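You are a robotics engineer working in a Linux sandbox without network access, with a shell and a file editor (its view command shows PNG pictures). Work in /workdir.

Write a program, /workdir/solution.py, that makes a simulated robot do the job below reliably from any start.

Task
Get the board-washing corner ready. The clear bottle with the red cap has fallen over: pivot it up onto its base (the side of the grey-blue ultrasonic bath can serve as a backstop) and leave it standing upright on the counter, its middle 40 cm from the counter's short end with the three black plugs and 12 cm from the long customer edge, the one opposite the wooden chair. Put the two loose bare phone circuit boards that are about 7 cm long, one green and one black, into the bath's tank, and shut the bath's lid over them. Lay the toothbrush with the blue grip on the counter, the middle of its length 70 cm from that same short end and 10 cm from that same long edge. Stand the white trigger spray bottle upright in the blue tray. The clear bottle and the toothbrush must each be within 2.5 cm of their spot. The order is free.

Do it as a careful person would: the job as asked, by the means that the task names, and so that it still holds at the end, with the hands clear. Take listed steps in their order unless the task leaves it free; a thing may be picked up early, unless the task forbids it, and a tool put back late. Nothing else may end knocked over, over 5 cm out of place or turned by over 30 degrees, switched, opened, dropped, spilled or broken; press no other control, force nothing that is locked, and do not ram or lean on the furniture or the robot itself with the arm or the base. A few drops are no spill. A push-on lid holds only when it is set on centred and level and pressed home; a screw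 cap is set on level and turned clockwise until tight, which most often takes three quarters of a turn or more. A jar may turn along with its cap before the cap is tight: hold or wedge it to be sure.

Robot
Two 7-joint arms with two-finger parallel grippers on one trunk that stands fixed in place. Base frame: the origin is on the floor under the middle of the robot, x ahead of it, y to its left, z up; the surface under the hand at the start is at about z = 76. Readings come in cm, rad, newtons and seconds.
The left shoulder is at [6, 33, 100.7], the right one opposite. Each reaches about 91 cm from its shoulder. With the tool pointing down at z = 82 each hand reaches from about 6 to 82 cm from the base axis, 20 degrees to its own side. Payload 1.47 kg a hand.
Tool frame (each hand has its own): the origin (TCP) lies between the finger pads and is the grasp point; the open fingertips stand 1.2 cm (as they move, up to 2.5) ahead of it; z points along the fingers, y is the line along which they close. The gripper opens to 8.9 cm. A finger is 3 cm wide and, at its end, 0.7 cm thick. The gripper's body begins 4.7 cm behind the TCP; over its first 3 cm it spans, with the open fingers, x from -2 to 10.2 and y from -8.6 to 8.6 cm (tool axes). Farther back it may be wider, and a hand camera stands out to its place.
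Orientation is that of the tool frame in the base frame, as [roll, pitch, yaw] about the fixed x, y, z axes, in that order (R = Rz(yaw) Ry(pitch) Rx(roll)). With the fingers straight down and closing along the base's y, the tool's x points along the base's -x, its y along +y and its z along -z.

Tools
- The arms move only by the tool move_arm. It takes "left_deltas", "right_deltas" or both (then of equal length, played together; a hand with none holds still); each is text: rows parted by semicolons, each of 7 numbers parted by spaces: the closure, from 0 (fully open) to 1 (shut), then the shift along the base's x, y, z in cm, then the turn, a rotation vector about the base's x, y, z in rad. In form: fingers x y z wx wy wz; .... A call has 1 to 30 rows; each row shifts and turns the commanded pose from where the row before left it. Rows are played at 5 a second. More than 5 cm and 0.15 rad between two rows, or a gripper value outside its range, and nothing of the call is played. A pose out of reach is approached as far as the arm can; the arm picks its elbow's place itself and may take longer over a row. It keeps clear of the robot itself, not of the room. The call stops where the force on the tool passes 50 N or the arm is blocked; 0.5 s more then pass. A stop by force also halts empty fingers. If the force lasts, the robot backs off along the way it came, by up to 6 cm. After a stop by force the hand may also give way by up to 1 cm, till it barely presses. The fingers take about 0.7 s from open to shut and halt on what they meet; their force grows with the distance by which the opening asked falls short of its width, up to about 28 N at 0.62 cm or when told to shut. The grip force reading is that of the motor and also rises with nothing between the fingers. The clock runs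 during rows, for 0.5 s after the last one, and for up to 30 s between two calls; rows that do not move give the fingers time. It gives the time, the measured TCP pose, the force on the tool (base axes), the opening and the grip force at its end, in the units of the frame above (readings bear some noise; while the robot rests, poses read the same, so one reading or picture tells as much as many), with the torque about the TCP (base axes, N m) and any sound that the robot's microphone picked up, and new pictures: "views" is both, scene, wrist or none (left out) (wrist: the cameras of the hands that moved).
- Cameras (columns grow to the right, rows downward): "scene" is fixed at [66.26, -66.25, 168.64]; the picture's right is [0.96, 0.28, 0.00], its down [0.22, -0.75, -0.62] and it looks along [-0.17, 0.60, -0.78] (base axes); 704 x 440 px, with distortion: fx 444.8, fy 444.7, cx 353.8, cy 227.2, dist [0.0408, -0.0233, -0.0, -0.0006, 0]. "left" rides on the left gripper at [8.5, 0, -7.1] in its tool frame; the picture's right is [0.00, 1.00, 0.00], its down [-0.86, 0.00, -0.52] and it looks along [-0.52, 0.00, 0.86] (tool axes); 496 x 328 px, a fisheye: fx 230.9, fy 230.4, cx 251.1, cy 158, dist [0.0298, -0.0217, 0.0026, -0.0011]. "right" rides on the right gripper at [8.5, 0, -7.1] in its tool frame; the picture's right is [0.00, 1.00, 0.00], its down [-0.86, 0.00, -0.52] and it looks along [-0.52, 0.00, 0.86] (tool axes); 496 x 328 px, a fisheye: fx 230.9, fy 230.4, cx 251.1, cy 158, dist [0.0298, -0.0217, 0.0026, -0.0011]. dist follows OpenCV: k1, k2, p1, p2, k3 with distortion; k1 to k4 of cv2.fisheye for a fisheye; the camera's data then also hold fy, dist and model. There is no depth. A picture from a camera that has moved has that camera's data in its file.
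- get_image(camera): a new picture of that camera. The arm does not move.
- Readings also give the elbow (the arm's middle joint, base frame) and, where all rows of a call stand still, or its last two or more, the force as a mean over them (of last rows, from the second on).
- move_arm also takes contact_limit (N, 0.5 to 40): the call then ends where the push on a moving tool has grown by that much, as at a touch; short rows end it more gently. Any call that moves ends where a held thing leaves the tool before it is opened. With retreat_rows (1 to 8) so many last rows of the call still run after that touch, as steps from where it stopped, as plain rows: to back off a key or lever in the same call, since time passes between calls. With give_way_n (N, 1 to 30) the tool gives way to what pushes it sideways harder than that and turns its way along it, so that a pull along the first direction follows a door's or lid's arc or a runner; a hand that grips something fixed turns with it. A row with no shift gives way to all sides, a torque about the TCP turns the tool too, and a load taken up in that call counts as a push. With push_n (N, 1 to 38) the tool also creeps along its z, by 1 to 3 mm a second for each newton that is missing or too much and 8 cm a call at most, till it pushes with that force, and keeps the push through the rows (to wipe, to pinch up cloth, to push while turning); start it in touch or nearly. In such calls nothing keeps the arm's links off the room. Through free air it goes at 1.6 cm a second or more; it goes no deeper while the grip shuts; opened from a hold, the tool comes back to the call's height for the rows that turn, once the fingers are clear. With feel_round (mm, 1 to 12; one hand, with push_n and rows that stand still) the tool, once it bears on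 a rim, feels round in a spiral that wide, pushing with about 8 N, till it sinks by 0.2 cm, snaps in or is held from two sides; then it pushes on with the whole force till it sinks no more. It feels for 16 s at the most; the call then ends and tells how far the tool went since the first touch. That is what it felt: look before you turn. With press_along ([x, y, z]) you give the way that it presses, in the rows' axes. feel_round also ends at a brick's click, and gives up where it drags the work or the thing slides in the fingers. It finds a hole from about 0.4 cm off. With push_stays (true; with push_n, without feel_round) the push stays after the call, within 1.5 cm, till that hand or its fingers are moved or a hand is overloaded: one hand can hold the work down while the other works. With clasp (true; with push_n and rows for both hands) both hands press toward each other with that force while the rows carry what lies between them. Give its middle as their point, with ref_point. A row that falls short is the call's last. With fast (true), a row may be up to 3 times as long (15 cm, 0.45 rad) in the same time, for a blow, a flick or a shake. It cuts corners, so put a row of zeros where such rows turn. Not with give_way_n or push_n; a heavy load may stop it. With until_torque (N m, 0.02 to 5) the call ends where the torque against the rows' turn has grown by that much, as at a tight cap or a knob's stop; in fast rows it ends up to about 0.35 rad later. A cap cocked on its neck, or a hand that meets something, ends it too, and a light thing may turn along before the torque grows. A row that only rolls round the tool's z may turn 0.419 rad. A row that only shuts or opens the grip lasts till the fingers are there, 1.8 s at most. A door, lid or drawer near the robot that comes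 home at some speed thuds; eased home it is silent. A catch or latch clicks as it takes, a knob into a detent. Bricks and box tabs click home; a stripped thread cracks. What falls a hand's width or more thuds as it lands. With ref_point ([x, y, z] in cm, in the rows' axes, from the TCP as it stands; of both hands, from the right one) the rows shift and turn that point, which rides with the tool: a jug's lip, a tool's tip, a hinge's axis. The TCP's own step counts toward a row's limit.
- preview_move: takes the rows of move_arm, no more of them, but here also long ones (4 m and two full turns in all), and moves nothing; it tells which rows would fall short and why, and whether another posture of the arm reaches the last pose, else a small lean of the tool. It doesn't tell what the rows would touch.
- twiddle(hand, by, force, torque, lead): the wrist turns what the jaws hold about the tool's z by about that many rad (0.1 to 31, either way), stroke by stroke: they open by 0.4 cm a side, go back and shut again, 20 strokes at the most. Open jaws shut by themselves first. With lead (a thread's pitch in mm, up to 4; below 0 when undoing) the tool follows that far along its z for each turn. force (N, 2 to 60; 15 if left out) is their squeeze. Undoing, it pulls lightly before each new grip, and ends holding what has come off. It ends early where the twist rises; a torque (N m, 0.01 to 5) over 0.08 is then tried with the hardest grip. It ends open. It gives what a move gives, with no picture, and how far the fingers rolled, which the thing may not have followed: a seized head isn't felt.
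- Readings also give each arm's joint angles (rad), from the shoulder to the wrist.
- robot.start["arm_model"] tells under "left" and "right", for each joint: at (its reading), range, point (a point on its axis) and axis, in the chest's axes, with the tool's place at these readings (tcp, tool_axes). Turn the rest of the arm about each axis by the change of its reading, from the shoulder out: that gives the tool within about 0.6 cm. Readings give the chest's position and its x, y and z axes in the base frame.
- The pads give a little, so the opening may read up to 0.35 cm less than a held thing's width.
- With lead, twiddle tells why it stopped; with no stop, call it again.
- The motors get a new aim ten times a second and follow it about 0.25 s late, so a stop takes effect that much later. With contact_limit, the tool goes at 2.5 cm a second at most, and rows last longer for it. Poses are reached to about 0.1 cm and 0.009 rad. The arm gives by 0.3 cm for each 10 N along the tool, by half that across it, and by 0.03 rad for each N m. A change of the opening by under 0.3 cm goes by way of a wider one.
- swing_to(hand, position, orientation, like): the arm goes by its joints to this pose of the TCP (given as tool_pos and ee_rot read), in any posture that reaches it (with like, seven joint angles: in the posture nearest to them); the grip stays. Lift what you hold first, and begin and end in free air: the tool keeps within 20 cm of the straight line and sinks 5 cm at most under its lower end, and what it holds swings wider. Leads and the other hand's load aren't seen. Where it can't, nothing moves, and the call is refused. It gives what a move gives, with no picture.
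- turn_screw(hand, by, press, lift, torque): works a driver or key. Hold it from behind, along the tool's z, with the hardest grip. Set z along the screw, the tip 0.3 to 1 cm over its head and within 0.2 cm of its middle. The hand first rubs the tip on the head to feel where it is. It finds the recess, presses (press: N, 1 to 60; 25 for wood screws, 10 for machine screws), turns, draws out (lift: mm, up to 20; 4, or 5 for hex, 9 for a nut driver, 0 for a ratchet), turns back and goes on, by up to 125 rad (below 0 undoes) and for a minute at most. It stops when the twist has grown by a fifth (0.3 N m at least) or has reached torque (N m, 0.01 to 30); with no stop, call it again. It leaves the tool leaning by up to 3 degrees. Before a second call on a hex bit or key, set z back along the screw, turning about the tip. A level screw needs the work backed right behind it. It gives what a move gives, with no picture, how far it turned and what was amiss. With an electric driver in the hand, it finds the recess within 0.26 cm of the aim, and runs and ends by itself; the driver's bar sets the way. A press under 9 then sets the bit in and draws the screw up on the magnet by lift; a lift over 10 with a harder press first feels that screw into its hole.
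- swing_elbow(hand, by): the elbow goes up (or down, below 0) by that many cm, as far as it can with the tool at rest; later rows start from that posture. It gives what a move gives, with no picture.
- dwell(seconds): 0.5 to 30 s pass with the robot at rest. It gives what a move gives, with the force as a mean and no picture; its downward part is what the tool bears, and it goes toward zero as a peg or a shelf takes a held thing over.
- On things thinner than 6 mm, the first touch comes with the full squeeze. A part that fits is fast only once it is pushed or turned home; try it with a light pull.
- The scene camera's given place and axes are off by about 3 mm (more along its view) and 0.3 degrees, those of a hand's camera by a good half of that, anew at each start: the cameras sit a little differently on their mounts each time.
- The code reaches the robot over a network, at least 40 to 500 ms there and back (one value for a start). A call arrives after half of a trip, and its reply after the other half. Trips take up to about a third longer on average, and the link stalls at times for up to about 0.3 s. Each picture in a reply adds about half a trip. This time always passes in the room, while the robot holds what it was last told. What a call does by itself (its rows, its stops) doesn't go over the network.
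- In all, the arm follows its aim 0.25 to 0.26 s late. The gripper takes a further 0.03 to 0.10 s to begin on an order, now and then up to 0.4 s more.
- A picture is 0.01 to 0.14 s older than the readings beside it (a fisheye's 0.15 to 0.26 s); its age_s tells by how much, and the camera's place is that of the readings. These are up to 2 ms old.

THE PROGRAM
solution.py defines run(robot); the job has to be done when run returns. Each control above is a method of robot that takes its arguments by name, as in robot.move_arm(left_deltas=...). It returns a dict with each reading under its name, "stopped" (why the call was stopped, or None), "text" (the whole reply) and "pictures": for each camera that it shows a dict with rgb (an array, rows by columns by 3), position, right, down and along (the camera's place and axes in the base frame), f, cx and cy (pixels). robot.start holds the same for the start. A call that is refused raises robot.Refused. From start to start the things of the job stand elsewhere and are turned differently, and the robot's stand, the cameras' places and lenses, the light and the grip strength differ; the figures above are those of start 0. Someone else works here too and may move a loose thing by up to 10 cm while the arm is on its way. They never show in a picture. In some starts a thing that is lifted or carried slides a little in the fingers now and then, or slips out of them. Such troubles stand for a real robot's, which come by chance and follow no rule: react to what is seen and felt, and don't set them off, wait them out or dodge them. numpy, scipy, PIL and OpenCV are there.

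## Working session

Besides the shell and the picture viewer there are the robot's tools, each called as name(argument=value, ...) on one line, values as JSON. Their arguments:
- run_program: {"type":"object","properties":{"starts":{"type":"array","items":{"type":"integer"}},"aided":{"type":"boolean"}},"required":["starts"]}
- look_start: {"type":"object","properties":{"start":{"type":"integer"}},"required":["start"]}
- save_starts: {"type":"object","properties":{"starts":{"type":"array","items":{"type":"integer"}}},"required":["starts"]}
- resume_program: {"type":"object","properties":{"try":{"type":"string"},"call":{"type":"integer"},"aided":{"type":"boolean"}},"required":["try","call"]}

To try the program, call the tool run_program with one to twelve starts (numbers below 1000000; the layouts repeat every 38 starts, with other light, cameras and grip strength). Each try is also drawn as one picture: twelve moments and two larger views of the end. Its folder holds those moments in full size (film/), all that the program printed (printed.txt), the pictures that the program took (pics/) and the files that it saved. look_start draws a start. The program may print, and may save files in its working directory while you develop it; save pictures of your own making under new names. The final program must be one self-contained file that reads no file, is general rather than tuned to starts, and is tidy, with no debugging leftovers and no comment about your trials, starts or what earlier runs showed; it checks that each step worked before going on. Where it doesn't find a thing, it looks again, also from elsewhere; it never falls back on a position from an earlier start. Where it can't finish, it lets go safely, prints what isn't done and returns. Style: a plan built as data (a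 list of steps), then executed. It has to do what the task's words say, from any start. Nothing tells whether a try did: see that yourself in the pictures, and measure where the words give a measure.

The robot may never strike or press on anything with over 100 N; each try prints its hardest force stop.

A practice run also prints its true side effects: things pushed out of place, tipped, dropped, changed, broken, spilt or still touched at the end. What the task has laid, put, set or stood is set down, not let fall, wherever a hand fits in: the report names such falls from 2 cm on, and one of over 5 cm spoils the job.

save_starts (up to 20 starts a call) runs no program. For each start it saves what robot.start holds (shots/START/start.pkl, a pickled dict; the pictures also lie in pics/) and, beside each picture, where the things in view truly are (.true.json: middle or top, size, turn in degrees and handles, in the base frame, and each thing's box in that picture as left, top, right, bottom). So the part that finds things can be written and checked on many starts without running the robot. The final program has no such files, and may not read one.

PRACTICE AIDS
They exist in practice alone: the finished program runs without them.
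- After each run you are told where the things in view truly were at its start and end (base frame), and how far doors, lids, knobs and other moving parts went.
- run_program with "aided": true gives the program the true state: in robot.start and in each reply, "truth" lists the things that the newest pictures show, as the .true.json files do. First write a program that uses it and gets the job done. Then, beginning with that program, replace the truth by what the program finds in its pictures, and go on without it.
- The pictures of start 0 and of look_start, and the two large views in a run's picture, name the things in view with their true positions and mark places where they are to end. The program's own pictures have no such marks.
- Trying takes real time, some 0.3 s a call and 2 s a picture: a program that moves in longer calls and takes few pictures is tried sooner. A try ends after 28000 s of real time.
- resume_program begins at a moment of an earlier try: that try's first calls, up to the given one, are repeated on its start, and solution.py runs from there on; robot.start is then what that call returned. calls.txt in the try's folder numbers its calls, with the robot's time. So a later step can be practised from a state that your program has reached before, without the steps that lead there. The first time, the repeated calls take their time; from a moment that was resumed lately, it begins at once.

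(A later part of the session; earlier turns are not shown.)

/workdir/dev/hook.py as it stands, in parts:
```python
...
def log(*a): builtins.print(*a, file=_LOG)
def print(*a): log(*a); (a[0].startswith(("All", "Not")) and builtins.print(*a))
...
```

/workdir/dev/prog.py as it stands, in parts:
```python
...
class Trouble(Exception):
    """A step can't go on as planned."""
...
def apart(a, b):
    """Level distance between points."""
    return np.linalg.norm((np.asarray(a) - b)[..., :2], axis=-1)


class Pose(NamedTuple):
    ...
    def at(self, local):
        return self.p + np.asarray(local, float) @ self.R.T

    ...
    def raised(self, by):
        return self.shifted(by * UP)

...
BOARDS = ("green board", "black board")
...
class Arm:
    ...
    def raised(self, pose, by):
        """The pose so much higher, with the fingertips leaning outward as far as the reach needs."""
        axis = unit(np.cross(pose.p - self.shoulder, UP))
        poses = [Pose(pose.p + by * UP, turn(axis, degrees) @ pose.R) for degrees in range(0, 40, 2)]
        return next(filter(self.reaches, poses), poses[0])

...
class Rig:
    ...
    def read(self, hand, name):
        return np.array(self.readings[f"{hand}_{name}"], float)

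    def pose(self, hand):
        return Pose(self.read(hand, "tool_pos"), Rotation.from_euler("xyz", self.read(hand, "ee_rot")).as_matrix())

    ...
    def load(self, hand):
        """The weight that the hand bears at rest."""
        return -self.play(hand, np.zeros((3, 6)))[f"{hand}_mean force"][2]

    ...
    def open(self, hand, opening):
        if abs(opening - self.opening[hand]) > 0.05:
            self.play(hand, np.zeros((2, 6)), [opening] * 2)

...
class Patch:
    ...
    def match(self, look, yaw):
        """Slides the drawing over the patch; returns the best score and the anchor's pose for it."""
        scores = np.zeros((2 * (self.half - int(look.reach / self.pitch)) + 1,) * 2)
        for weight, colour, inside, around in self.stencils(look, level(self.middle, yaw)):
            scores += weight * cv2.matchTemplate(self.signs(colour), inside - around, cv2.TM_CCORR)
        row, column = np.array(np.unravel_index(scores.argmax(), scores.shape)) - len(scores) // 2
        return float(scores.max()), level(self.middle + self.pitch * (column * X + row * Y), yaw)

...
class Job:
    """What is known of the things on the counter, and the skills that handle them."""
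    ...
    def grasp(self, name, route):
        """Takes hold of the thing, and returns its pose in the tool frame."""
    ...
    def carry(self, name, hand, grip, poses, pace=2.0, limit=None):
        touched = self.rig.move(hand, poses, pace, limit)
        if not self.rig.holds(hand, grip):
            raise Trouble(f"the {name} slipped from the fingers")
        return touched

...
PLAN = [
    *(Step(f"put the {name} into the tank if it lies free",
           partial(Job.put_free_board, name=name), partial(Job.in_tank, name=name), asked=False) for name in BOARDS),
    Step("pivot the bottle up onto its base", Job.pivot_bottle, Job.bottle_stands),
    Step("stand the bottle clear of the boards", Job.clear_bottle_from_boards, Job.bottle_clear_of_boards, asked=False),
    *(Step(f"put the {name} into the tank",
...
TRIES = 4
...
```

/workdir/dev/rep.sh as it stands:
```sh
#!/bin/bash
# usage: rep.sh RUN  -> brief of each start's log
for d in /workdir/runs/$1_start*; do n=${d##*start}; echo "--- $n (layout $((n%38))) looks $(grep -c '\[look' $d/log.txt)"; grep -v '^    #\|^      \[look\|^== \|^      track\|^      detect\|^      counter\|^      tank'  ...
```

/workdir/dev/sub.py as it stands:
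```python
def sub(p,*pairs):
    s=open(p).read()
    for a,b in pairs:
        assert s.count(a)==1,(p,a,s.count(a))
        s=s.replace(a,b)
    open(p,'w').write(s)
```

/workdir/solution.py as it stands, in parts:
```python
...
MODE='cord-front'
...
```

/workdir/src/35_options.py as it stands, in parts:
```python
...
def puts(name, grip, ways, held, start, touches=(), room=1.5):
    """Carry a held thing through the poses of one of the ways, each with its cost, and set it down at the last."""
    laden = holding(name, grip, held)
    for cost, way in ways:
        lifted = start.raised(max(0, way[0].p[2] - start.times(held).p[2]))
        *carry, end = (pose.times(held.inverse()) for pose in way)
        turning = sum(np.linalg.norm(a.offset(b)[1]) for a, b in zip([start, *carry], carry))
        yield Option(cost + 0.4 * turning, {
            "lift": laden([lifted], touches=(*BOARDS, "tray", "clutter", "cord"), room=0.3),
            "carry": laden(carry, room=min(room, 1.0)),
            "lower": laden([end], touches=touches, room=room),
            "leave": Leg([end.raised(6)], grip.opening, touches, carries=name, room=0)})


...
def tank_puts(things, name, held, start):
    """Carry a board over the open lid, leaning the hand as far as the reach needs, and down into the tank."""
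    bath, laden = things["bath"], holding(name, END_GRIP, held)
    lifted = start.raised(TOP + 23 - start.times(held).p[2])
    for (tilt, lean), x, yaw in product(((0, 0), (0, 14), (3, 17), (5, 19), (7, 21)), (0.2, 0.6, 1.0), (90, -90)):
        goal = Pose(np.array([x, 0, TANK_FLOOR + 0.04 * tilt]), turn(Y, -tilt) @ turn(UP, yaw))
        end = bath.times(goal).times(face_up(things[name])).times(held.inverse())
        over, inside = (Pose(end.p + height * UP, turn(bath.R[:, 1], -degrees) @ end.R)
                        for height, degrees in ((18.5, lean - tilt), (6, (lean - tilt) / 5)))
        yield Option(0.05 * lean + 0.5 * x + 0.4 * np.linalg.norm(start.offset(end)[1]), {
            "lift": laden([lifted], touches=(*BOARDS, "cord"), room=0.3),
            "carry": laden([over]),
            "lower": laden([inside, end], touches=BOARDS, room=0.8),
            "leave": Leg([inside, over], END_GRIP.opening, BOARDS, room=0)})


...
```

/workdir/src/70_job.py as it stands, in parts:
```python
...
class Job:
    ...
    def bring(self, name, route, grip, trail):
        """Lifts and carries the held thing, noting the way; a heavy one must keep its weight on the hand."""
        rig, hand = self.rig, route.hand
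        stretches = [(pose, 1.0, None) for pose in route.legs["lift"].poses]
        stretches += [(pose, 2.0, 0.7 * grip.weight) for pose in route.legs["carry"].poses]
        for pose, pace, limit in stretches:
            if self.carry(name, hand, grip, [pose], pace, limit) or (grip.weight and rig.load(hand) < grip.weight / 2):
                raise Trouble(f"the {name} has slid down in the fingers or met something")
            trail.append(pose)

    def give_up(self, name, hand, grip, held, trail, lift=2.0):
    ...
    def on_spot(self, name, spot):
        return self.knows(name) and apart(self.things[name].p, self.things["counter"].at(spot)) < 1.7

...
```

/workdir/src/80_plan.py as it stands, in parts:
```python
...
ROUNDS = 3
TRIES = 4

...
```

```bash
cd /workdir; for d in runs/03[2-6]_start*; do n=${d##*start}; echo "$d layout $((n%38)) real slips $(grep -c 'mo .*the held thing left the tool;' $d/log.txt) inject $(grep -c INJECT $d/log.txt) firstfree $(grep -c 'if it lies free: no free' $d/log.txt)"; done; cat dev/build.py
```

```text
runs/032_start172 layout 20 real slips 1 inject 1 firstfree 0
runs/032_start173 layout 21 real slips 0 inject 1 firstfree 0
runs/032_start175 layout 23 real slips 0 inject 1 firstfree 0
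runs/032_start176 layout 24 real slips 0 inject 1 firstfree 0
runs/032_start177 layout 25 real slips 0 inject 1 firstfree 0
runs/032_start179 layout 27 real slips 0 inject 1 firstfree 0
runs/032_start180 layout 28 real slips 0 inject 1 firstfree 0
runs/032_start183 layout 31 real slips 0 inject 1 firstfree 0
runs/033_start211 layout 21 real slips 0 inject 0 firstfree 0
runs/033_start213 layout 23 real slips 0 inject 0 firstfree 2
runs/033_start214 layout 24 real slips 0 inject 0 firstfree 0
runs/033_start215 layout 25 real slips 0 inject 0 firstfree 1
runs/033_start217 layout 27 real slips 1 inject 0 firstfree 2
runs/033_start218 layout 28 real slips 0 inject 0 firstfree 0
runs/033_start220 layout 30 real slips 0 inject 0 firstfree 1
runs/033_start221 layout 31 real slips 1 inject 0 firstfree 0
runs/033_start223 layout 33 real slips 1 inject 0 firstfree 1
runs/033_start224 layout 34 real slips 0 inject 0 firstfree 0
runs/033_start226 layout 36 real slips 0 inject 0 firstfree 0
runs/033_start227 layout 37 real slips 0 inject 0 firstfree 0
runs/034_start228 layout 0 real slips 2 inject 4 firstfree 1
runs/034_start229 layout 1 real slips 0 inject 2 firstfree 0
runs/034_start230 layout 2 real slips 4 inject 3 firstfree 1
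runs/034_start232 layout 4 real slips 2 inject 2 firstfree 1
runs/034_start234 layout 6 real slips 0 inject 2 firstfree 2
runs/034_start237 layout 9 real slips 0 inject 3 firstfree 1
runs/034_start240 layout 12 real slips 2 inject 3 firstfree 1
runs/034_start241 layout 13 real slips 1 inject 2 firstfree 0
runs/034_start243 layout 15 real slips 0 inject 4 firstfree 2
runs/034_start245 layout 17 real slips 0 inject 2 firstfree 0
runs/034_start246 layout 18 real slips 1 inject 3 firstfree 2
runs/034_start247 layout 19 real slips 5 inject 3 firstfree 1
runs/035_start248 layout 20 real slips 3 inject 2 firstfree 1
runs/035_start249 layout 21 real slips 3 inject 2 firstfree 5
runs/035_start250 layout 22 real slips 5 inject 2 firstfree 2
runs/035_start251 layout 23 real slips 0 inject 2 firstfree 1
runs/035_start252 layout 24 real slips 0 inject 2 firstfree 5
runs/035_start253 layout 25 real slips 0 inject 2 firstfree 3
runs/036_start254 layout 26 real slips 3 inject 1 firstfree 2
runs/036_start255 layout 27 real slips 0 inject 1 firstfree 2
runs/036_start256 layout 28 real slips 0 inject 1 firstfree 2
runs/036_start257 layout 29 real slips 0 inject 1 firstfree 2
runs/036_start258 layout 30 real slips 0 inject 1 firstfree 4
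runs/036_start259 layout 31 real slips 0 inject 1 firstfree 1
import sys,glob
mode=sys.argv[1] if len(sys.argv)>1 else ''
src=''.join(open(f).read() for f in sorted(glob.glob('/workdir/src/*.py'))).rstrip()+'\n'
open('/workdir/dev/prog.py','w').write(src)
if mode=='lib': sys.exit()
if mode: src+=f'\n\nMODE={mode!r}\n'+open('/workdir/dev/hook.py').read()
open('/workdir/solution.py','w').write(src)
print(len(src.split('\n')),'lines')
```

```bash
cd /workdir; cat >> dev/hook.py <<'E'
if MODE.startswith('falls'):
    PLAN[:] = [PLAN[0]._replace(asked=True)]; TRIES = 6
    _F = {211: [23], 214: [14, 14], 218: [4, 4, 4], 224: [8, 8], 226: [23, 23], 227: [14, 4]}[int(os.getcwd().split('start')[-1])]
    _bring3 = Job.bring
    def bring(self, name, route, grip, trail):
        if _F:
            rig, hand, h = self.rig, route.hand, _F.pop(0)
            log('  INJECT', name, 'from', h)
            self.carry(name, hand, grip, [rig.pose(hand).raised(h)])
            shut = rig.opening[hand]; rig.open(hand, 7.8); rig.open(hand, shut)
            raise Trouble('injected drop')
        return _bring3(self, name, route, grip, trail)
    Job.bring = bring
E
python3 dev/build.py falls
```

```text
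2008 lines
```

run_program(starts=[211,214,218,224,226,227], aided=true)

```text
start 211: the program ran to its end; ended at 166 s after 50 calls; force stops 0; side effects: none; picture: runs/037_start211/film.png
truly, at the start (base frame, cm): bath fluid bottle middle [57.8, 19.9, 79.2], turned 90.0 degrees; customer side top [52.5, -28.0, 76.0], turned 90.0 degrees; corroded green phone board middle [62.0, 33.3, 76.1], turned 155.0 degrees; ultrasonic tank top [73.5, 20.0, 81.3], turned 90.0 degrees; corroded black phone board middle [48.9, 41.8, 76.1], turned -164.0 degrees; bath lid middle [67.2, 20.0, 91.7], turned to 100.0 degrees (shut 0.0, open 100.0); board brush middle [77.5, -15.0, 76.8], turned 82.0 degrees; alcohol spray middle [51.1, -41.3, 89.5], turned 115.0 degrees; blue parts tray top [62.0, -18.0, 76.3], turned 86.0 degrees; lid middle [48.6, 19.9, 79.1], turned 90.0 degrees; alcohol spray trigger middle [52.6, -44.7, 98.5], turned to -0.0 degrees (shut 0.0, open 20.0)
truly, at the end (base frame, cm): bath fluid bottle middle [57.8, 19.9, 79.2], turned 90.0 degrees; customer side top [52.5, -28.0, 76.0], turned 90.0 degrees; corroded green phone board middle [74.4, 20.3, 81.5], turned 91.0 degrees; ultrasonic tank top [73.5, 20.0, 81.3], turned 90.0 degrees; corroded black phone board middle [48.9, 41.8, 76.1], turned -164.0 degrees; bath lid middle [67.2, 20.0, 91.7], turned to 100.0 degrees (shut 0.0, open 100.0); board brush middle [77.5, -15.0, 76.8], turned 82.0 degrees; alcohol spray middle [51.1, -41.3, 89.5], turned 115.0 degrees; blue parts tray top [62.0, -18.0, 76.3], turned 86.0 degrees; alcohol spray trigger middle [52.6, -44.7, 98.5], turned to -0.0 degrees (shut 0.0, open 20.0)
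truly, parts that move: bath lid turns from 0 (shut) to 100 (open) degrees: 100 at the start, 100 to 100 on the way, 100 at the end; alcohol spray trigger turns from 0 (shut) to 20 (open) degrees: -0 at the start, -0 to -0 on the way, -0 at the end; bath start key slides from 0 (shut) to 2 (open) mm: -0 at the start, -0 to -0 on the way, -0 at the end; warmer key slides from 0 (shut) to 2 (open) mm: -0 at the start, -0 to -0 on the way, -0 at the end
All steps are done.

start 214: the program ran to its end; ended at 127 s after 39 calls; force stops 0; side effects: none; picture: runs/037_start214/film.png
truly, at the start (base frame, cm): bath fluid bottle middle [52.8, 19.9, 79.2], turned 90.0 degrees; customer side top [47.5, -28.0, 76.0], turned 90.0 degrees; corroded green phone board middle [43.8, 27.7, 76.1], turned -136.0 degrees; ultrasonic tank top [68.5, 20.0, 81.3], turned 90.0 degrees; corroded black phone board middle [47.4, 40.8, 76.1], turned -91.0 degrees; bath lid middle [62.2, 20.0, 91.7], turned to 100.0 degrees (shut 0.0, open 100.0); board brush middle [72.5, -15.0, 76.8], turned 82.0 degrees; alcohol spray middle [45.6, -72.1, 89.5], turned 140.0 degrees; blue parts tray top [57.0, -12.0, 76.3], turned 90.0 degrees; blue parts tray middle [57.0, -12.0, 76.8], turned 90.0 degrees; lid middle [43.6, 19.9, 79.1], turned 90.0 degrees; black phone battery middle [66.0, -12.5, 76.3], turned 86.0 degrees; blue phone battery middle [66.5, -2.5, 76.3], turned 104.0 degrees; white phone battery middle [67.5, -20.0, 76.3], turned 98.0 degrees
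truly, at the end (base frame, cm): bath fluid bottle middle [52.8, 19.7, 79.3], turned 90.0 degrees; customer side top [47.5, -28.0, 76.0], turned 90.0 degrees; corroded green phone board middle [45.1, 27.2, 76.1], turned -118.0 degrees; ultrasonic tank top [68.5, 20.0, 81.3], turned 90.0 degrees; corroded black phone board middle [47.4, 40.8, 76.1], turned -91.0 degrees; bath lid middle [62.2, 20.0, 91.7], turned to 100.0 degrees (shut 0.0, open 100.0); board brush middle [72.5, -15.0, 76.8], turned 82.0 degrees; alcohol spray middle [45.6, -72.1, 89.5], turned 140.0 degrees; blue parts tray top [57.0, -12.0, 76.3], turned 90.0 degrees; alcohol spray trigger middle [48.4, -74.5, 98.5], turned to -0.0 degrees (shut 0.0, open 20.0)
truly, parts that move: bath lid turns from 0 (shut) to 100 (open) degrees: 100 at the start, 100 to 100 on the way, 100 at the end; alcohol spray trigger turns from 0 (shut) to 20 (open) degrees: -0 at the start, -0 to -0 on the way, -0 at the end; bath start key slides from 0 (shut) to 2 (open) mm: -0 at the start, -0 to -0 on the way, -0 at the end
Not done: put the green board into the tank if it lies free

start 218: the program ran to its end; ended at 243 s after 84 calls; force stops 0; side effects: none; picture: runs/037_start218/film.png
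truly, at the start (base frame, cm): bath fluid bottle middle [52.8, 19.9, 79.2], turned 90.0 degrees; customer side top [47.5, -28.0, 76.0], turned 90.0 degrees; corroded green phone board middle [55.1, 42.4, 76.1], turned -117.0 degrees; ultrasonic tank top [68.5, 20.0, 81.3], turned 90.0 degrees; corroded black phone board middle [59.7, 34.5, 76.1], turned 3.0 degrees; bath lid middle [62.2, 20.0, 91.7], turned to 100.0 degrees (shut 0.0, open 100.0); board brush middle [72.5, -15.0, 76.8], turned 82.0 degrees; alcohol spray middle [55.6, -46.7, 89.5], turned 28.0 degrees; blue parts tray top [54.9, -21.8, 76.3], turned 91.0 degrees; lid middle [43.6, 19.9, 79.1], turned 90.0 degrees; blue parts tray middle [54.9, -21.8, 76.8], turned 91.0 degrees; alcohol spray trigger middle [52.4, -48.4, 98.5], turned to -0.0 degrees (shut 0.0, open 20.0); ultrasonic bath plug middle [67.0, 45.9, 87.5], turned 0.0 degrees
truly, at the end (base frame, cm): bath fluid bottle middle [52.8, 19.9, 79.2], turned 90.0 degrees; customer side top [47.5, -28.0, 76.0], turned 90.0 degrees; corroded green phone board middle [68.7, 20.1, 81.5], turned 93.0 degrees; ultrasonic tank top [68.5, 20.0, 81.3], turned 90.0 degrees; corroded black phone board middle [59.7, 34.5, 76.1], turned 3.0 degrees; bath lid middle [62.2, 20.0, 91.7], turned to 100.0 degrees (shut 0.0, open 100.0); board brush middle [72.5, -15.0, 76.8], turned 82.0 degrees; alcohol spray middle [55.6, -46.7, 89.5], turned 28.0 degrees; blue parts tray top [54.9, -21.8, 76.3], turned 91.0 degrees; alcohol spray trigger middle [52.4, -48.4, 98.5], turned to -0.0 degrees (shut 0.0, open 20.0)
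truly, parts that move: bath lid turns from 0 (shut) to 100 (open) degrees: 100 at the start, 100 to 100 on the way, 100 at the end; alcohol spray trigger turns from 0 (shut) to 20 (open) degrees: -0 at the start, -0 to -0 on the way, -0 at the end; bath start key slides from 0 (shut) to 2 (open) mm: -0 at the start, -0 to -0 on the way, -0 at the end; warmer key slides from 0 (shut) to 2 (open) mm: -0 at the start, -0 to -0 on the way, -0 at the end
All steps are done.

start 224: the program ran to its end; ended at 68 s after 16 calls; force stops 0; side effects: none; picture: runs/037_start224/film.png
truly, at the start (base frame, cm): bath fluid bottle middle [52.8, 19.9, 79.2], turned 90.0 degrees; customer side top [47.5, -28.0, 76.0], turned 90.0 degrees; corroded green phone board middle [38.6, 24.3, 76.1], turned -29.0 degrees; ultrasonic tank top [68.5, 20.0, 81.3], turned 90.0 degrees; corroded black phone board middle [40.0, 39.2, 76.1], turned -140.0 degrees; bath lid middle [62.2, 20.0, 91.7], turned to 100.0 degrees (shut 0.0, open 100.0); board brush middle [72.5, -15.0, 76.8], turned 82.0 degrees; alcohol spray middle [55.6, -51.4, 89.5], turned -13.0 degrees; blue parts tray top [56.3, -13.6, 76.3], turned 107.0 degrees; lid middle [43.6, 19.9, 79.1], turned 90.0 degrees; blue parts tray middle [56.3, -13.6, 76.8], turned 107.0 degrees
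truly, at the end (base frame, cm): bath fluid bottle middle [52.8, 19.9, 79.2], turned 90.0 degrees; customer side top [47.5, -28.0, 76.0], turned 90.0 degrees; corroded green phone board middle [38.6, 24.3, 76.1], turned -29.0 degrees; ultrasonic tank top [68.5, 20.0, 81.3], turned 90.0 degrees; corroded black phone board middle [40.0, 39.2, 76.1], turned -140.0 degrees; bath lid middle [62.2, 20.0, 91.7], turned to 100.0 degrees (shut 0.0, open 100.0); board brush middle [72.5, -15.0, 76.8], turned 82.0 degrees; alcohol spray middle [55.6, -51.4, 89.5], turned -13.0 degrees; blue parts tray top [56.3, -13.6, 76.3], turned 107.0 degrees; alcohol spray trigger middle [52.0, -50.6, 98.5], turned to -0.0 degrees (shut 0.0, open 20.0)
truly, parts that move: bath lid turns from 0 (shut) to 100 (open) degrees: 100 at the start, 100 to 100 on the way, 100 at the end; alcohol spray trigger turns from 0 (shut) to 20 (open) degrees: -0 at the start, -0 to -0 on the way, -0 at the end; bath start key slides from 0 (shut) to 2 (open) mm: -0 at the start, -0 to -0 on the way, -0 at the end
Not done: put the green board into the tank if it lies free

start 226: the program ran to its end; ended at 195 s after 64 calls; force stops 0; side effects: wet board was dropped, not set down; picture: runs/037_start226/film.png
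truly, at the start (base frame, cm): bath fluid bottle middle [57.8, 24.9, 79.2], turned 90.0 degrees; customer side top [52.5, -23.0, 76.0], turned 90.0 degrees; corroded green phone board middle [52.8, 43.0, 76.1], turned -159.0 degrees; ultrasonic tank top [73.5, 25.0, 81.3], turned 90.0 degrees; corroded black phone board middle [62.8, 45.6, 76.1], turned -63.0 degrees; bath lid middle [67.2, 25.0, 91.7], turned to 100.0 degrees (shut 0.0, open 100.0); board brush middle [77.5, -10.0, 76.8], turned 82.0 degrees; alcohol spray middle [58.6, -40.4, 89.5], turned 139.0 degrees; blue parts tray top [61.2, -10.1, 76.3], turned 102.0 degrees; lid middle [48.6, 24.9, 79.1], turned 90.0 degrees; blue parts tray middle [61.2, -10.1, 76.8], turned 102.0 degrees; alcohol spray trigger middle [61.4, -42.8, 98.5], turned to -0.0 degrees (shut 0.0, open 20.0)
truly, at the end (base frame, cm): bath fluid bottle middle [57.8, 24.9, 79.2], turned 90.0 degrees; customer side top [52.5, -23.0, 76.0], turned 90.0 degrees; corroded green phone board middle [74.7, 25.2, 81.5], turned 90.0 degrees; ultrasonic tank top [73.5, 25.0, 81.3], turned 90.0 degrees; corroded black phone board middle [62.8, 45.6, 76.1], turned -63.0 degrees; bath lid middle [67.2, 25.0, 91.7], turned to 100.0 degrees (shut 0.0, open 100.0); board brush middle [77.5, -10.0, 76.8], turned 82.0 degrees; alcohol spray middle [58.6, -40.4, 89.5], turned 139.0 degrees; blue parts tray top [61.2, -10.1, 76.3], turned 102.0 degrees; alcohol spray trigger middle [61.4, -42.8, 98.5], turned to -0.0 degrees (shut 0.0, open 20.0)
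truly, parts that move: bath lid turns from 0 (shut) to 100 (open) degrees: 100 at the start, 100 to 100 on the way, 100 at the end; alcohol spray trigger turns from 0 (shut) to 20 (open) degrees: -0 at the start, -0 to -0 on the way, -0 at the end; bath start key slides from 0 (shut) to 2 (open) mm: -0 at the start, -0 to -0 on the way, -0 at the end; warmer key slides from 0 (shut) to 2 (open) mm: -0 at the start, -0 to -0 on the way, -0 at the end
All steps are done.

start 227: the program ran to its end; ended at 175 s after 67 calls; force stops 0; side effects: none; picture: runs/037_start227/film.png
truly, at the start (base frame, cm): bath fluid bottle middle [57.8, 19.9, 79.2], turned 90.0 degrees; customer side top [52.5, -28.0, 76.0], turned 90.0 degrees; corroded green phone board middle [50.9, 27.0, 76.1], turned 1.0 degrees; ultrasonic tank top [73.5, 20.0, 81.3], turned 90.0 degrees; corroded black phone board middle [63.4, 40.1, 76.1], turned -37.0 degrees; bath lid middle [67.2, 20.0, 91.7], turned to 100.0 degrees (shut 0.0, open 100.0); board brush middle [77.5, -15.0, 76.8], turned 82.0 degrees; alcohol spray middle [46.3, -64.6, 89.5], turned 24.0 degrees; blue parts tray top [62.1, -5.1, 76.3], turned -90.0 degrees; lid middle [48.6, 19.9, 79.1], turned 90.0 degrees; blue parts tray middle [62.1, -5.1, 76.8], turned -90.0 degrees
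truly, at the end (base frame, cm): bath fluid bottle middle [57.8, 19.9, 79.2], turned 90.0 degrees; customer side top [52.5, -28.0, 76.0], turned 90.0 degrees; corroded green phone board middle [79.0, 31.7, 76.4], turned -12.0 degrees; ultrasonic tank top [73.5, 20.0, 81.3], turned 90.0 degrees; corroded black phone board middle [63.4, 40.1, 76.1], turned -37.0 degrees; bath lid middle [67.2, 20.0, 91.7], turned to 100.0 degrees (shut 0.0, open 100.0); board brush middle [77.5, -15.0, 76.8], turned 82.0 degrees; alcohol spray middle [46.3, -64.6, 89.5], turned 24.0 degrees; blue parts tray top [62.1, -5.1, 76.3], turned -90.0 degrees; alcohol spray trigger middle [42.9, -66.1, 98.5], turned to -0.0 degrees (shut 0.0, open 20.0)
truly, parts that move: bath lid turns from 0 (shut) to 100 (open) degrees: 100 at the start, 100 to 100 on the way, 100 at the end; alcohol spray trigger turns from 0 (shut) to 20 (open) degrees: -0 at the start, -0 to -0 on the way, -0 at the end; bath start key slides from 0 (shut) to 2 (open) mm: -0 at the start, -0 to -0 on the way, -0 at the end
Not done: put the green board into the tank if it lies free
```

```bash
cd /workdir; dev/rep.sh 037; grep -v 'preview' runs/037_start227/log.txt | grep -v 'track \(bath\|bottle\|tray\|sprayer\|brush\)\|detect \(bottle\|tray\|sprayer\|brush\)'| sed 's/ q \[[^]]*\]//; s/; the commanded pose is now the measured one//' | cut -c1-170 | tail -50
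```

```text
--- 211 (layout 21) looks 10
  INJECT green board from 23
put the green board into the tank if it lies free: injected drop
All steps are done.
      1       track bottle m0.06 sh0.69 d1.30 [34.54 32.85 79.2 ] -40 err [0.44 0.74 0.1 ] 140 BAD 0.2s
--- 214 (layout 24) looks 10
  INJECT green board from 14
put the green board into the tank if it lies free: injected drop
put the green board into the tank if it lies free: no free way to handle the green board was found
put the green board into the tank if it lies free: no free way to handle the green board was found
put the green board into the tank if it lies free: no free way to handle the green board was found
Not done: put the green board into the tank if it lies free
--- 218 (layout 28) looks 14
  INJECT green board from 4
put the green board into the tank if it lies free: injected drop
  INJECT green board from 4
put the green board into the tank if it lies free: injected drop
  INJECT green board from 4
put the green board into the tank if it lies free: injected drop
All steps are done.
--- 224 (layout 34) looks 7
put the green board into the tank if it lies free: no free way to handle the green board was found
put the green board into the tank if it lies free: no free way to handle the green board was found
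put the green board into the tank if it lies free: no free way to handle the green board was found
Not done: put the green board into the tank if it lies free
--- 226 (layout 36) looks 12
  INJECT green board from 23
put the green board into the tank if it lies free: injected drop
  INJECT green board from 23
put the green board into the tank if it lies free: injected drop
All steps are done.
--- 227 (layout 37) looks 13
  INJECT green board from 14
put the green board into the tank if it lies free: injected drop
  INJECT green board from 4
put the green board into the tank if it lies free: injected drop
put the green board into the tank if it lies free: the left arm : the held thing left the tool
put the green board into the tank if it lies free: no free way to handle the green board was found
put the green board into the tank if it lies free: no free way to handle the green board was found
put the green board into the tank if it lies free: no free way to handle the green board was found
Not done: put the green board into the tank if it lies free
      [look 7]
      detect green board m0.30 sh1.00 d0.77 [50.8  26.96 76.  ] -7 err [-0.1   0.16  0.  ] -2 1.4s
      track black board kept [63.6 40.  76. ] -38 err [ 0.2 -0.1  0. ] -1 0.0s
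    #44 mo l t121 [45.7, 26.44, 113.94] F [0.33, 0.11, 0.12] w 8.6 lim   
    #45 mo l t124 [50.84, 27.54, 86.58] F [0.0, 0.5, 0.0] w 8.6 lim   
    #46 mo l t125 [50.83, 27.54, 86.6] F [0.16, 0.22, 0.04] w 8.6 lim   
      [look 8]
      track green board m0.29 sh1.00 d0.47 [50.72 26.64 76.  ] -7 err [-0.18 -0.16  0.  ] -1 0.5s
      track black board kept [63.6 40.  76. ] -38 err [ 0.2 -0.1  0. ] -1 0.0s
    #48 mo l t128 [50.86, 27.29, 86.34] F [0.4, -1.0, -0.1] w 8.6 lim   
    #49 mo l t132 [50.86, 27.09, 78.34] F [0.2, -0.5, 0.8] w 8.6 lim 3  
    #50 mo l t134 [50.88, 27.19, 77.37] F [0.1, 0.6, 1.4] w 8.6 lim 3 TOUCH 
    #51 mo l t136 [50.99, 27.19, 77.86] F [-1.17, 0.17, 5.27] w 7.21 lim   
    #52 mo l t141 [50.57, 27.33, 100.31] F [-0.7, -0.8, 0.2] w 7.21 lim   
    #53 mo l t144 [68.45, 21.97, 100.92] F [-0.5, -0.4, -1.4] w 6.36 lim  stopped in row 11 (left hand): the held thing left the tool 
    #54 mo l t146 [68.41, 22.05, 100.97] F [-0.05, 0.0, -0.05] w 5.94 lim   
    #55 mo l t147 [68.41, 22.05, 100.97] F [-0.14, -0.03, -0.08] w 8.57 lim   
    #56 mo l t148 [68.31, 22.03, 105.92] F [0.4, 0.3, -0.1] w 8.57 lim   
put the green board into the tank if it lies free: the left arm stopped in row 11 (left hand): the held thing left the tool
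== put the green board into the tank if it lies free (real 269 s)
    #57 mo l t150 [68.31, 22.02, 105.93] F [0.2, 0.26, 0.17] w 8.88 lim   
    #58 mo l t151 [63.81, 19.39, 114.12] F [-0.2, 0.8, -0.7] w 8.88 lim   
    #59 mo l t152 [63.83, 19.39, 114.1] F [-0.06, 0.01, 0.23] w 8.88 lim   
      [look 9]
      detect green board m0.17 sh1.00 d0.83 [79.04 32.   76.  ] -11 err [0.04 0.3  0.  ] 1 2.2s
      track black board kept [63.6 40.  76. ] -38 err [ 0.2 -0.1  0. ] -1 0.1s
put the green board into the tank if it lies free: no free way to handle the green board was found
== inspect the work (real 277 s)
    #60 sw l t158 [26.14, 60.0, 117.98] F [0.5, 0.6, -0.2] w 8.88 lim   
    #61 mo r t163 [48.59, -4.03, 114.21] F [-0.2, 0.3, 0.4] w 8.86 lim   
    #62 mo r t164 [48.58, -4.06, 114.2] F [-0.01, 0.18, 0.2] w 8.86 lim   
      [look 10]
      track black board kept [63.6 40.  76. ] -38 err [ 0.2 -0.1  0. ] -1 0.0s
== put the green board into the tank if it lies free (real 291 s)
put the green board into the tank if it lies free: no free way to handle the green board was found
== inspect the work (real 291 s)
    #63 mo r t167 [48.71, -4.0, 113.88] F [0.3, 0.1, -0.6] w 8.86 lim   
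    #64 mo r t168 [48.7, -4.0, 113.97] F [-0.01, -0.24, -0.01] w 8.86 lim   
      [look 11]
      track black board kept [63.6 40.  76. ] -38 err [ 0.2 -0.1  0. ] -1 0.0s
== put the green board into the tank if it lies free (real 297 s)
put the green board into the tank if it lies free: no free way to handle the green board was found
== inspect the work (real 297 s)
    #65 mo r t170 [48.77, -3.93, 113.97] F [0.6, -0.3, 0.7] w 8.86 lim   
    #66 mo r t171 [48.77, -3.93, 113.97] F [-0.14, -0.02, -0.05] w 8.86 lim   
      [look 12]
      track black board kept [63.6 40.  76. ] -38 err [ 0.2 -0.1  0. ] -1 0.0s
== draw the arms back (real 302 s)
    #67 sw r t175 [25.91, -60.06, 117.97] F [0.8, -0.5, 0.6] w 8.86 lim   
Not done: put the green board into the tank if it lies free
```

```bash
cd /workdir; cat > dev/slips.py <<'E'
import glob,re,sys
tot=[]
for d in sorted(glob.glob('/workdir/runs/*_start*')):
    try: L=open(d+'/log.txt').read().split('\n')
    except: continue
    what='';inj=False;ev=[];last=None;grasp=None;carries=0
    for l in L:
        if l.startswith('== '): what=l[3:].split(' (')[0];inj=False;grasp=None
        if 'INJECT' in l: inj=True
        m=re.match(r'\s+#(\d+) mo \w t(\d+) \[([^\]]*)\].* w ([\d.]+) lim',l)
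        if not m: continue
        p=[float(x) for x in m[3].replace(',',' ').split()];w=float(m[4])
        if 'board' in what and 'bottle' not in what:
            if grasp is None and 7.0<w<7.4 and p[2]<80: grasp=(p,w,int(m[2]))
            if grasp and grasp[1]>0 and p[2]>85 and not inj and len(grasp)==3: carries+=1; grasp=(*grasp,1)
        if 'left the tool;' in l and not inj:
            k=[w_ for w_ in ('green','black','brush','spray','bottle') if w_ in what]
            ev.append('%s z%.0f%s%s'%(k[0] if k else what,p[2]-76,' d%.0f w%.2f'%(((p[0]-grasp[0][0])**2+(p[1]-grasp[0][1])**2)**.5,grasp[1]) if grasp else '',' thud' if 'thud' in l else ''))
    tot.append((carries,len(ev)))
    if ev: print(d[14:],'carries',carries,ev)
print(len(tot),'starts',sum(c for c,_ in tot),'carries',sum(e for _,e in tot),'slips')
E
python3 dev/slips.py
```

```text
011_start50 carries 1 ['green z25 d24 w7.18 thud']
011_start58 carries 2 ['black z25 d19 w7.21']
013_start0 carries 2 ['brush z6']
015_start102 carries 1 ['brush z4']
015_start105 carries 2 ['green z25 d22 w7.23']
015_start77 carries 2 ['black z2']
016_start115 carries 4 ['green z7 d0 w7.21', 'black z18 d0 w7.22 thud', 'black z24 d28 w7.24 thud']
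019_start164 carries 5 ['black z19 d0 w7.24 thud', 'black z14 d0 w7.20', 'brush z7', 'black z25 d6 w7.20 thud']
019_start165 carries 2 ['brush z4']
031_start177 carries 0 ['brush z7']
032_start172 carries 0 ['brush z7']
033_start217 carries 3 ['green z25 d10 w7.21 thud']
033_start221 carries 3 ['black z24 d7 w7.18 thud']
033_start223 carries 4 ['green z24 d0 w7.20 thud']
034_start228 carries 2 ['green z10 d23 w7.22']
034_start230 carries 5 ['black z15 d0 w7.22', 'black z15 d0 w7.21', 'black z19 d0 w7.21 thud']
034_start232 carries 3 ['green z9 d0 w7.22']
034_start240 carries 3 ['green z16 d0 w7.21 thud']
034_start241 carries 1 ['black z25 d12 w7.21']
034_start247 carries 6 ['green z24 d5 w7.16 thud', 'green z14 d0 w7.22 thud', 'green z8 d0 w7.19', 'green z24 d0 w7.18']
035_start248 carries 2 ['black z16 d24 w7.20 thud']
035_start249 carries 2 ['black z27 d15 w7.23']
035_start250 carries 5 ['black z15 d0 w7.18 thud', 'black z21 d0 w7.24 thud', 'black z24 d2 w7.23 thud']
036_start254 carries 5 ['green z19 d0 w7.20', 'black z16 d0 w7.20 thud', 'black z24 d5 w7.24 thud']
037_start227 carries 1 ['green z25 d18 w7.21']
102 starts 160 carries 39 slips
```

```bash
cd /workdir; cat src/30_planning.py; cat dev/feas.py
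```

```text
# ------------------------------------------------------------------------------------ planning

SAFE_HEIGHT = TOP + 38.0                    # the TCP clears everything on the counter here
LEAST_GAP = 0.15


class Arm:
    """Kinematics of one arm, for many postures at once."""

    def __init__(self, model, chest):
        self.zero = np.array(model["at"])
        self.low, self.high = np.array(model["range"]).T
        self.points = chest.at(model["point"])
        self.axes = unit(np.array(model["axis"]) @ chest.R.T)
        self.tool = chest.times(Pose(np.array(model["tcp"]), np.array(model["tool_axes"]).T))
        self.cross = np.array([np.cross(np.eye(3), axis) for axis in self.axes])
        self.shoulder, elbow, wrist = self.points[[0, 3, 4]]
        self.span = np.linalg.norm(elbow - self.shoulder) + np.linalg.norm(wrist - elbow)
        self.wrist = self.tool.local(wrist)

    def forward(self, joints):
        """TCP, tool axes, and a point and the axis of each joint."""
        angle = (joints - self.zero)[..., None, None]
        turns = np.eye(3) + np.sin(angle) * self.cross + (1 - np.cos(angle)) * (self.cross @ self.cross)
        R, shift = np.tile(np.eye(3), (len(joints), 1, 1)), 0.0
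        points, axes = np.empty((2, len(joints), 7, 3))
        for j in range(7):
            points[:, j], axes[:, j] = R @ self.points[j] + shift, R @ self.axes[j]
            R = R @ turns[:, j]
            shift = points[:, j] - R @ self.points[j]
        return R @ self.tool.p + shift, R @ self.tool.R, points, axes

    def solve(self, joints, point, tool_axes, rounds):
        """Least joint motion toward a pose, as the arm itself makes it; also tells which arrived."""
        for _ in range(rounds):
            tcp, R, points, axes = self.forward(joints)
            spin = Rotation.from_matrix(tool_axes @ R.transpose(0, 2, 1)).as_rotvec()
            error = np.hstack([(point - tcp) / 30, spin])
            J = np.concatenate([np.cross(axes, tcp[:, None] - points) / 30, axes], 2)
            step = (J @ np.linalg.solve(J.transpose(0, 2, 1) @ J + 3e-4 * np.eye(6), error[..., None]))[..., 0]
            joints = joints + step / np.maximum(1, np.abs(step).max(1, keepdims=True) / 0.4)
        return joints, np.linalg.norm(error, axis=1) < 0.005

    def reaches(self, pose):
        x, y, z = pose.local(self.shoulder)
        return np.hypot(np.hypot(x, y) - np.hypot(*self.wrist[:2]), z - self.wrist[2]) < self.span - 0.3

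    def raised(self, pose, by):
        """The pose so much higher, with the fingertips leaning outward as far as the reach needs."""
        axis = unit(np.cross(pose.p - self.shoulder, UP))
        poses = [Pose(pose.p + by * UP, turn(axis, degrees) @ pose.R) for degrees in range(0, 40, 2)]
        return next(filter(self.reaches, poses), poses[0])

    def postures(self, pose):
        """Elbow-up postures that reach the pose."""
        facing = np.radians(heading(pose.p - self.shoulder)) * self.axes[0, 2]
        seeds = np.array([[facing + swivel, 0.2, -swivel, 1.6, 0, 1.3, roll]
                          for swivel in (-0.9, 0, 0.9) for roll in (-2.1, 0, 2.1)])
        joints, arrived = self.solve(seeds, pose.p, pose.R, 20)
        return (joints[arrived] + np.pi) % (2 * np.pi) - np.pi

    def comfort(self, joints, solids, without, cramped):
        """Above zero where a posture is usable, and higher the more room it leaves."""
        margin, most_folded, least_bent = (0.1, 2.92, -1.0) if cramped else (0.2, 2.68, 0.35)
        to_limit = np.minimum(joints - self.low, self.high - joints).min(1) - margin
        elbow = np.minimum(joints[:, 3] - 0.62, most_folded - joints[:, 3]) * 4
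        wrist = np.minimum(joints[:, 5] - least_bent, 2.75 - joints[:, 5]) * 2
        points = self.forward(joints)[2]
        forearm = np.linspace(points[:, 3], points[:, 4], 8)[1:]
        room = (solids.gaps(forearm, without).min(0) - 7) / 5
        elbow_up = (points[:, 3, 2] - self.shoulder[2] + 2) / 25
        return np.min([to_limit, elbow, wrist, room, elbow_up], axis=0)

    def above(self, pose):
        """A pose at the safe height near this one, from which the arm can swing."""
        out = (pose.p - self.shoulder) * [1, 1, 0]
        place = self.shoulder + unit(out) * np.clip(np.linalg.norm(out), 30, 52)
        lean = np.cross(pose.R[:, 2], -UP)
        upright = Rotation.from_rotvec(lean * max(0, 1 - 0.3 / (np.linalg.norm(lean) + 1e-9))).as_matrix()
        return Pose(np.array([place[0], place[1], SAFE_HEIGHT]), upright @ pose.R)


@dataclass
class Leg:
    """A stretch of motion in straight lines through poses."""
    poses: list
    opening: float
    touches: tuple = ()                     # things that the fingers and the load may touch
    carries: str = ""                       # the thing in the hand
    load: np.ndarray = None                 # its spheres in the tool frame
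    room: float = 1.5                       # clearance wished for
    grip: tuple = None                      # how the fingers shut at its end
    held: Pose = None                       # the thing's pose in the tool frame after that
    onward: Callable = None                 # the ways to go on from a pose with the thing held

    def clearance(self, start, solids):
        points, axes = between([start, *self.poses], 1.5, 0.1)
        front = finger_spheres(self.opening)
        if self.load is not None:
            front = np.vstack([front, self.load])
        return min(solids.clearance(front, points, axes, (self.carries, "counter", *self.touches)),
                   solids.clearance(palm_spheres(self.opening), points, axes, (self.carries,)))


@dataclass
class Option:
    """One way to do a stage of a step; `then` yields the ways to do the next stage."""
    cost: float
    legs: dict
    then: Callable = None

    @property
    def poses(self):
        return [pose for leg in self.legs.values() for pose in leg.poses]


@dataclass
class Route:
    """Track of postures through some legs; each row of the arrays is one way to begin."""
    joints: np.ndarray
    comfort: np.ndarray
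    first: np.ndarray                       # the posture to swing to, or NaN to go on from here
    legs: dict = field(default_factory=dict)
    hand: str = ""

    def extended(self, arm, poses, rate):
        joints, comfort, trail = self.joints, self.comfort, []
        if not len(joints):
            return self
        for point, axes in zip(*between(poses, 4.0, 0.2)):
            after, arrived = arm.solve(joints, point, axes, 4)
            comfort = np.where(arrived & (np.abs(after - joints).max(1) < 0.7), comfort, -1)
            joints = after
            trail.append(after)
            if comfort.max() < 0:
                break
        comfort = np.minimum(comfort, rate(np.vstack(trail)).reshape(len(trail), -1).min(0))
        usable = comfort > 0
        return Route(joints[usable], comfort[usable], self.first[usable], self.legs, self.hand)

    @property
    def poses(self):
        return [pose for leg in self.legs.values() for pose in leg.poses]

    @property
    def swing(self):
        """The posture to swing to first, or None if the arm can go on from where it is."""
        direct = np.isnan(self.first[:, 0])
        twisted = np.abs(np.nan_to_num(self.first[:, 2]))
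        best = np.argmax(np.minimum(self.comfort, 0.6) + 0.45 * direct - 0.1 * twisted)
        return None if direct[best] else self.first[best]


class Planner:
    """Searches options, cheapest first, for one that an arm can follow clear of everything."""

    def __init__(self, arms, poses, joints, solids, approve=lambda route: True):
        self.arms, self.poses, self.joints, self.solids, self.approve = arms, poses, joints, solids, approve
        self.effort = 0                     # tracks that may still be tried
        self.cramped = False                # whether postures near the joints' ends will do

    def fresh(self, options, avoid=()):
        """A route for either hand, which may begin with a swing; `avoid` holds hands with first poses."""
        entries = [(self.strain(hand, option.poses[0]), hand, option) for option in options for hand in HANDS
                   if not any(hand == other and option.poses[0].near(pose, 2.5, 10) for other, pose in avoid)]
        return self.search(lambda: self.cheapest(entries, self.lead_in))

    def onward(self, options, hand):
        """A route that goes straight on from where the hand is."""
        options = list(options)
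        return self.search(lambda: self.follow_up(options, self.here(hand), self.poses[hand]))

    def search(self, plan):
        for cramped in (False, True):
            self.cramped, self.effort = cramped, 600
            if route := plan():
                return route
        return None

    def track(self, route, poses, carried=()):
        arm = self.arms[route.hand]
        return route.extended(arm, poses, lambda joints: arm.comfort(joints, self.solids, carried, self.cramped))

    def follow_up(self, options, route, end):
        return self.cheapest([(0, route.hand, option) for option in options], lambda *_: route, end)

    def here(self, hand):
        return Route(self.joints[hand][None], np.ones(1), np.full((1, 7), np.nan), hand=hand)

    def strain(self, hand, start):
        """Favours the nearer arm, and a way that begins where the hand already is."""
        return 0.1 * abs(apart(start.p, self.arms[hand].shoulder) - 45) - 1.5 * start.near(self.poses[hand], 12, 25)

    def lead_in(self, hand, option):
        """The ways to reach the option's first pose: straight from here, or from a swing above it."""
        arm, leg = self.arms[hand], option.legs["look"]
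        start, high = leg.poses[0], arm.above(leg.poses[0])
        postures = arm.postures(high)
        swung = Route(postures, np.ones(len(postures)), postures, hand=hand)
        ways = [(self.here(hand), self.poses[hand]), (swung, high)]
        needed = min(2.5, leg.clearance(start, self.solids) - 0.5)
        routes = [self.track(route, [origin, start]) for route, origin in ways
                  if leg.clearance(origin, self.solids) > needed]
        if routes:
            return Route(*(np.concatenate([getattr(route, name) for route in routes])
                           for name in ("joints", "comfort", "first")), hand=hand)
        return None

    def penalty(self, option, start):
        """The cost of passing close to things, or None if the option would touch one."""
        total = 0.0
        for leg in option.legs.values():
            gap = leg.clearance(start, self.solids)
            if gap < LEAST_GAP:
                return None
            total += 6 * max(0, leg.room - gap)
            start = leg.poses[-1]
        return total

    def cheapest(self, entries, begin, end=None):
        queue = [(extra + option.cost, i, False, hand, option) for i, (extra, hand, option) in enumerate(entries)]
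        heapq.heapify(queue)
        while queue and self.effort > 0:
            cost, i, weighed, hand, option = heapq.heappop(queue)
            arm, poses = self.arms[hand], option.poses
            start = poses[0] if end is None else end
            if not weighed:
                penalty = self.penalty(option, start) if all(map(arm.reaches, poses)) else None
                if penalty is not None:
                    heapq.heappush(queue, (cost + penalty, i, True, hand, option))
                continue
            self.effort -= 1
            route = begin(hand, option)
            carried = tuple(leg.carries for leg in option.legs.values())
            route = route and self.track(route, [start, *poses], carried)
            if not route or not len(route.joints):
                continue
            route.legs = {**route.legs, **option.legs}
            if option.then:
                route = self.follow_up(option.then(), route, poses[-1])
            elif not self.approve(route):
                route, self.effort = None, self.effort - 60
            if route:
                return route
        return None


import sys,time,pickle; sys.path.insert(0,'/workdir/dev')
import numpy as np, prog as P, world
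from scipy.spatial.transform import Rotation
def setup(s):
    st=pickle.load(open(f'/workdir/shots/{s}/start.pkl','rb'))
    chest=P.Pose(np.array(st['chest position']),np.array(st['chest axes']).T)
    arms={h:P.Arm(st['arm_model'][h],chest) for h in P.HANDS}
    poses={h:P.Pose(np.array(st[h+'_tool_pos']),Rotation.from_euler('xyz',st[h+'_ee_rot']).as_matrix()) for h in P.HANDS}
    joints={h:np.array(st[h+'_joint angles']) for h in P.HANDS}
    W=world.poses(P,world.start_truth(s)); W['robot']=P.Pose(np.zeros(3),np.eye(3)); W['fixtures']=W['clutter']=W['cord']=W['counter']; W['lid']=P.lid_pose(W['bath'],100)
    return arms,poses,joints,W
def tag(r,t0):
    if r is None: return '--(%.0f)'%(time.time()-t0)
    g=r.legs.get('reach',r.legs['look']).poses[-1]
    return '%s%02d c%.1f(%.0f)'%(r.hand[0].upper(),np.degrees(np.arccos(-g.R[2,2].clip(-1,1))),r.comfort.max(),time.time()-t0)
def seq(arms,poses,joints,W):
    out=[]
    def plan(label,opts):
        t0=time.time(); pl=P.Planner(arms,poses,joints,P.Solids(W)); r=pl.fresh(opts); out.append(label+':'+tag(r,t0)+('!' if r and pl.cramped else '')); return r
    def moved(n,r,leg='lower'):
        W[n]=r.legs[leg].poses[-1].times(r.legs['reach'].poses[-1].inverse().times(W[n]))
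    left=[b for b in P.BOARDS if b in W]
    for b in list(left):
        r=plan(b[0],P.tank_options(W,b))
        if r: moved(b,r); left.remove(b)
    r=plan('pv',P.pivot_options(W))
    if r:
        moved('bottle',r,'pivot'); W['bottle']=P.level(W['bottle'].p)
        if left:
            r=plan('as',P.aside_options(W,left))
            if r: moved('bottle',r)
    for b in left*2:
        if W[b].p[2]>78: continue
        r=plan(b[0],P.tank_options(W,b))
        if not r:
            r=plan('sh',P.shift_options(W,b))
            if r: moved(b,r); r=plan(b[0],P.tank_options(W,b))
        if r: moved(b,r)
    if any(W[b].p[2]<78 for b in left): out.append('BOARDFAIL')
    r=plan('sp',P.spot_options(W))
    if r: moved('bottle',r)
    r=plan('lid',P.lid_options(W)); W['lid']=P.lid_pose(W['bath'],0)
    if 'brush' in W:
        r=plan('br',P.brush_options(W))
        if r: moved('brush',r)
    if 'sprayer' in W and 'tray' in W: r=plan('spr',P.sprayer_options(W)); out.append('n%d%s%s'%(len(r.legs['carry'].poses),'!HEAD' if r.legs['reach'].poses[-1].p[2]>100.5 else '','' if len(r.legs['carry'].poses)>1 and not r.legs['carry'].poses[-1].near(r.legs['carry'].poses[-2],9,30) else '!LONG%s'%np.round(W['tray'].local(r.legs['carry'].poses[-3].p)[:2]) if len(r.legs['carry'].poses)>1 else '!DIRECT') if r else '')
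    return ' '.join(out)
def one(s):
    a=setup(s); W=a[3]
    return f"{s} {W['counter'].p[:2]} "+seq(*a)
if __name__=='__main__':
    from multiprocessing import Pool
    for l in Pool(2).imap(one,[int(x) for x in sys.argv[1:]] or range(38)):
        if len(sys.argv)>1 or 'FAIL' in l or '!' in l or any(k+':--' in l for k in ('br','pv','as','sh','sp','lid','spr')): print(l,flush=True)
```

```bash
cd /workdir
python3 - <<'E'
import sys; sys.path.insert(0,'dev')
from sub import sub
sub('src/30_planning.py',("""    room: float = 1.5                       # clearance wished for
""","""    room: float = 1.5                       # clearance wished for
    pace: float = 2.0                       # of a carry, in cm a row
"""))
sub('src/35_options.py',("""touches=(*BOARDS, "tray", "clutter", "cord"), room=0.3),""","""touches=(*BOARDS, "tray", "clutter", "cord"), room=0.3, pace=1.0),"""),
("""            "lift": laden([lifted], touches=(*BOARDS, "cord"), room=0.3),
            "carry": laden([over]),""","""            "lift": laden([lifted], touches=(*BOARDS, "cord"), room=0.3, pace=4.8),
            "carry": laden([over], pace=3.5),"""))
sub('src/70_job.py',("""        stretches = [(pose, 1.0, None) for pose in route.legs["lift"].poses]
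        stretches += [(pose, 2.0, 0.7 * grip.weight) for pose in route.legs["carry"].poses]
        for pose, pace, limit in stretches:
            if self.carry(name, hand, grip, [pose], pace, limit) or (grip.weight and rig.load(hand) < grip.weight / 2):
                raise Trouble(f"the {name} has slid down in the fingers or met something")
            trail.append(pose)
""","""        for leg, limit in ((route.legs["lift"], None), (route.legs["carry"], 0.7 * grip.weight)):
            for pose in leg.poses:
                touched = self.carry(name, hand, grip, [pose], leg.pace, limit)
                if touched or (grip.weight and rig.load(hand) < grip.weight / 2):
                    raise Trouble(f"the {name} has slid down in the fingers or met something")
                trail.append(pose)
"""),("apart(self.things[name].p, self.things[\"counter\"].at(spot)) < 1.7","apart(self.things[name].p, self.things[\"counter\"].at(spot)) < 1.6"))
sub('src/80_plan.py',("TRIES = 4","TRIES = 6"))
E
cat >> dev/hook.py <<'E'
if 'boards' in MODE: PLAN[:] = PLAN[:6]; ROUNDS = 1; Job.inspect = Job.withdraw = lambda self: None
E
python3 dev/build.py dev-boards
```

```text
2010 lines
```

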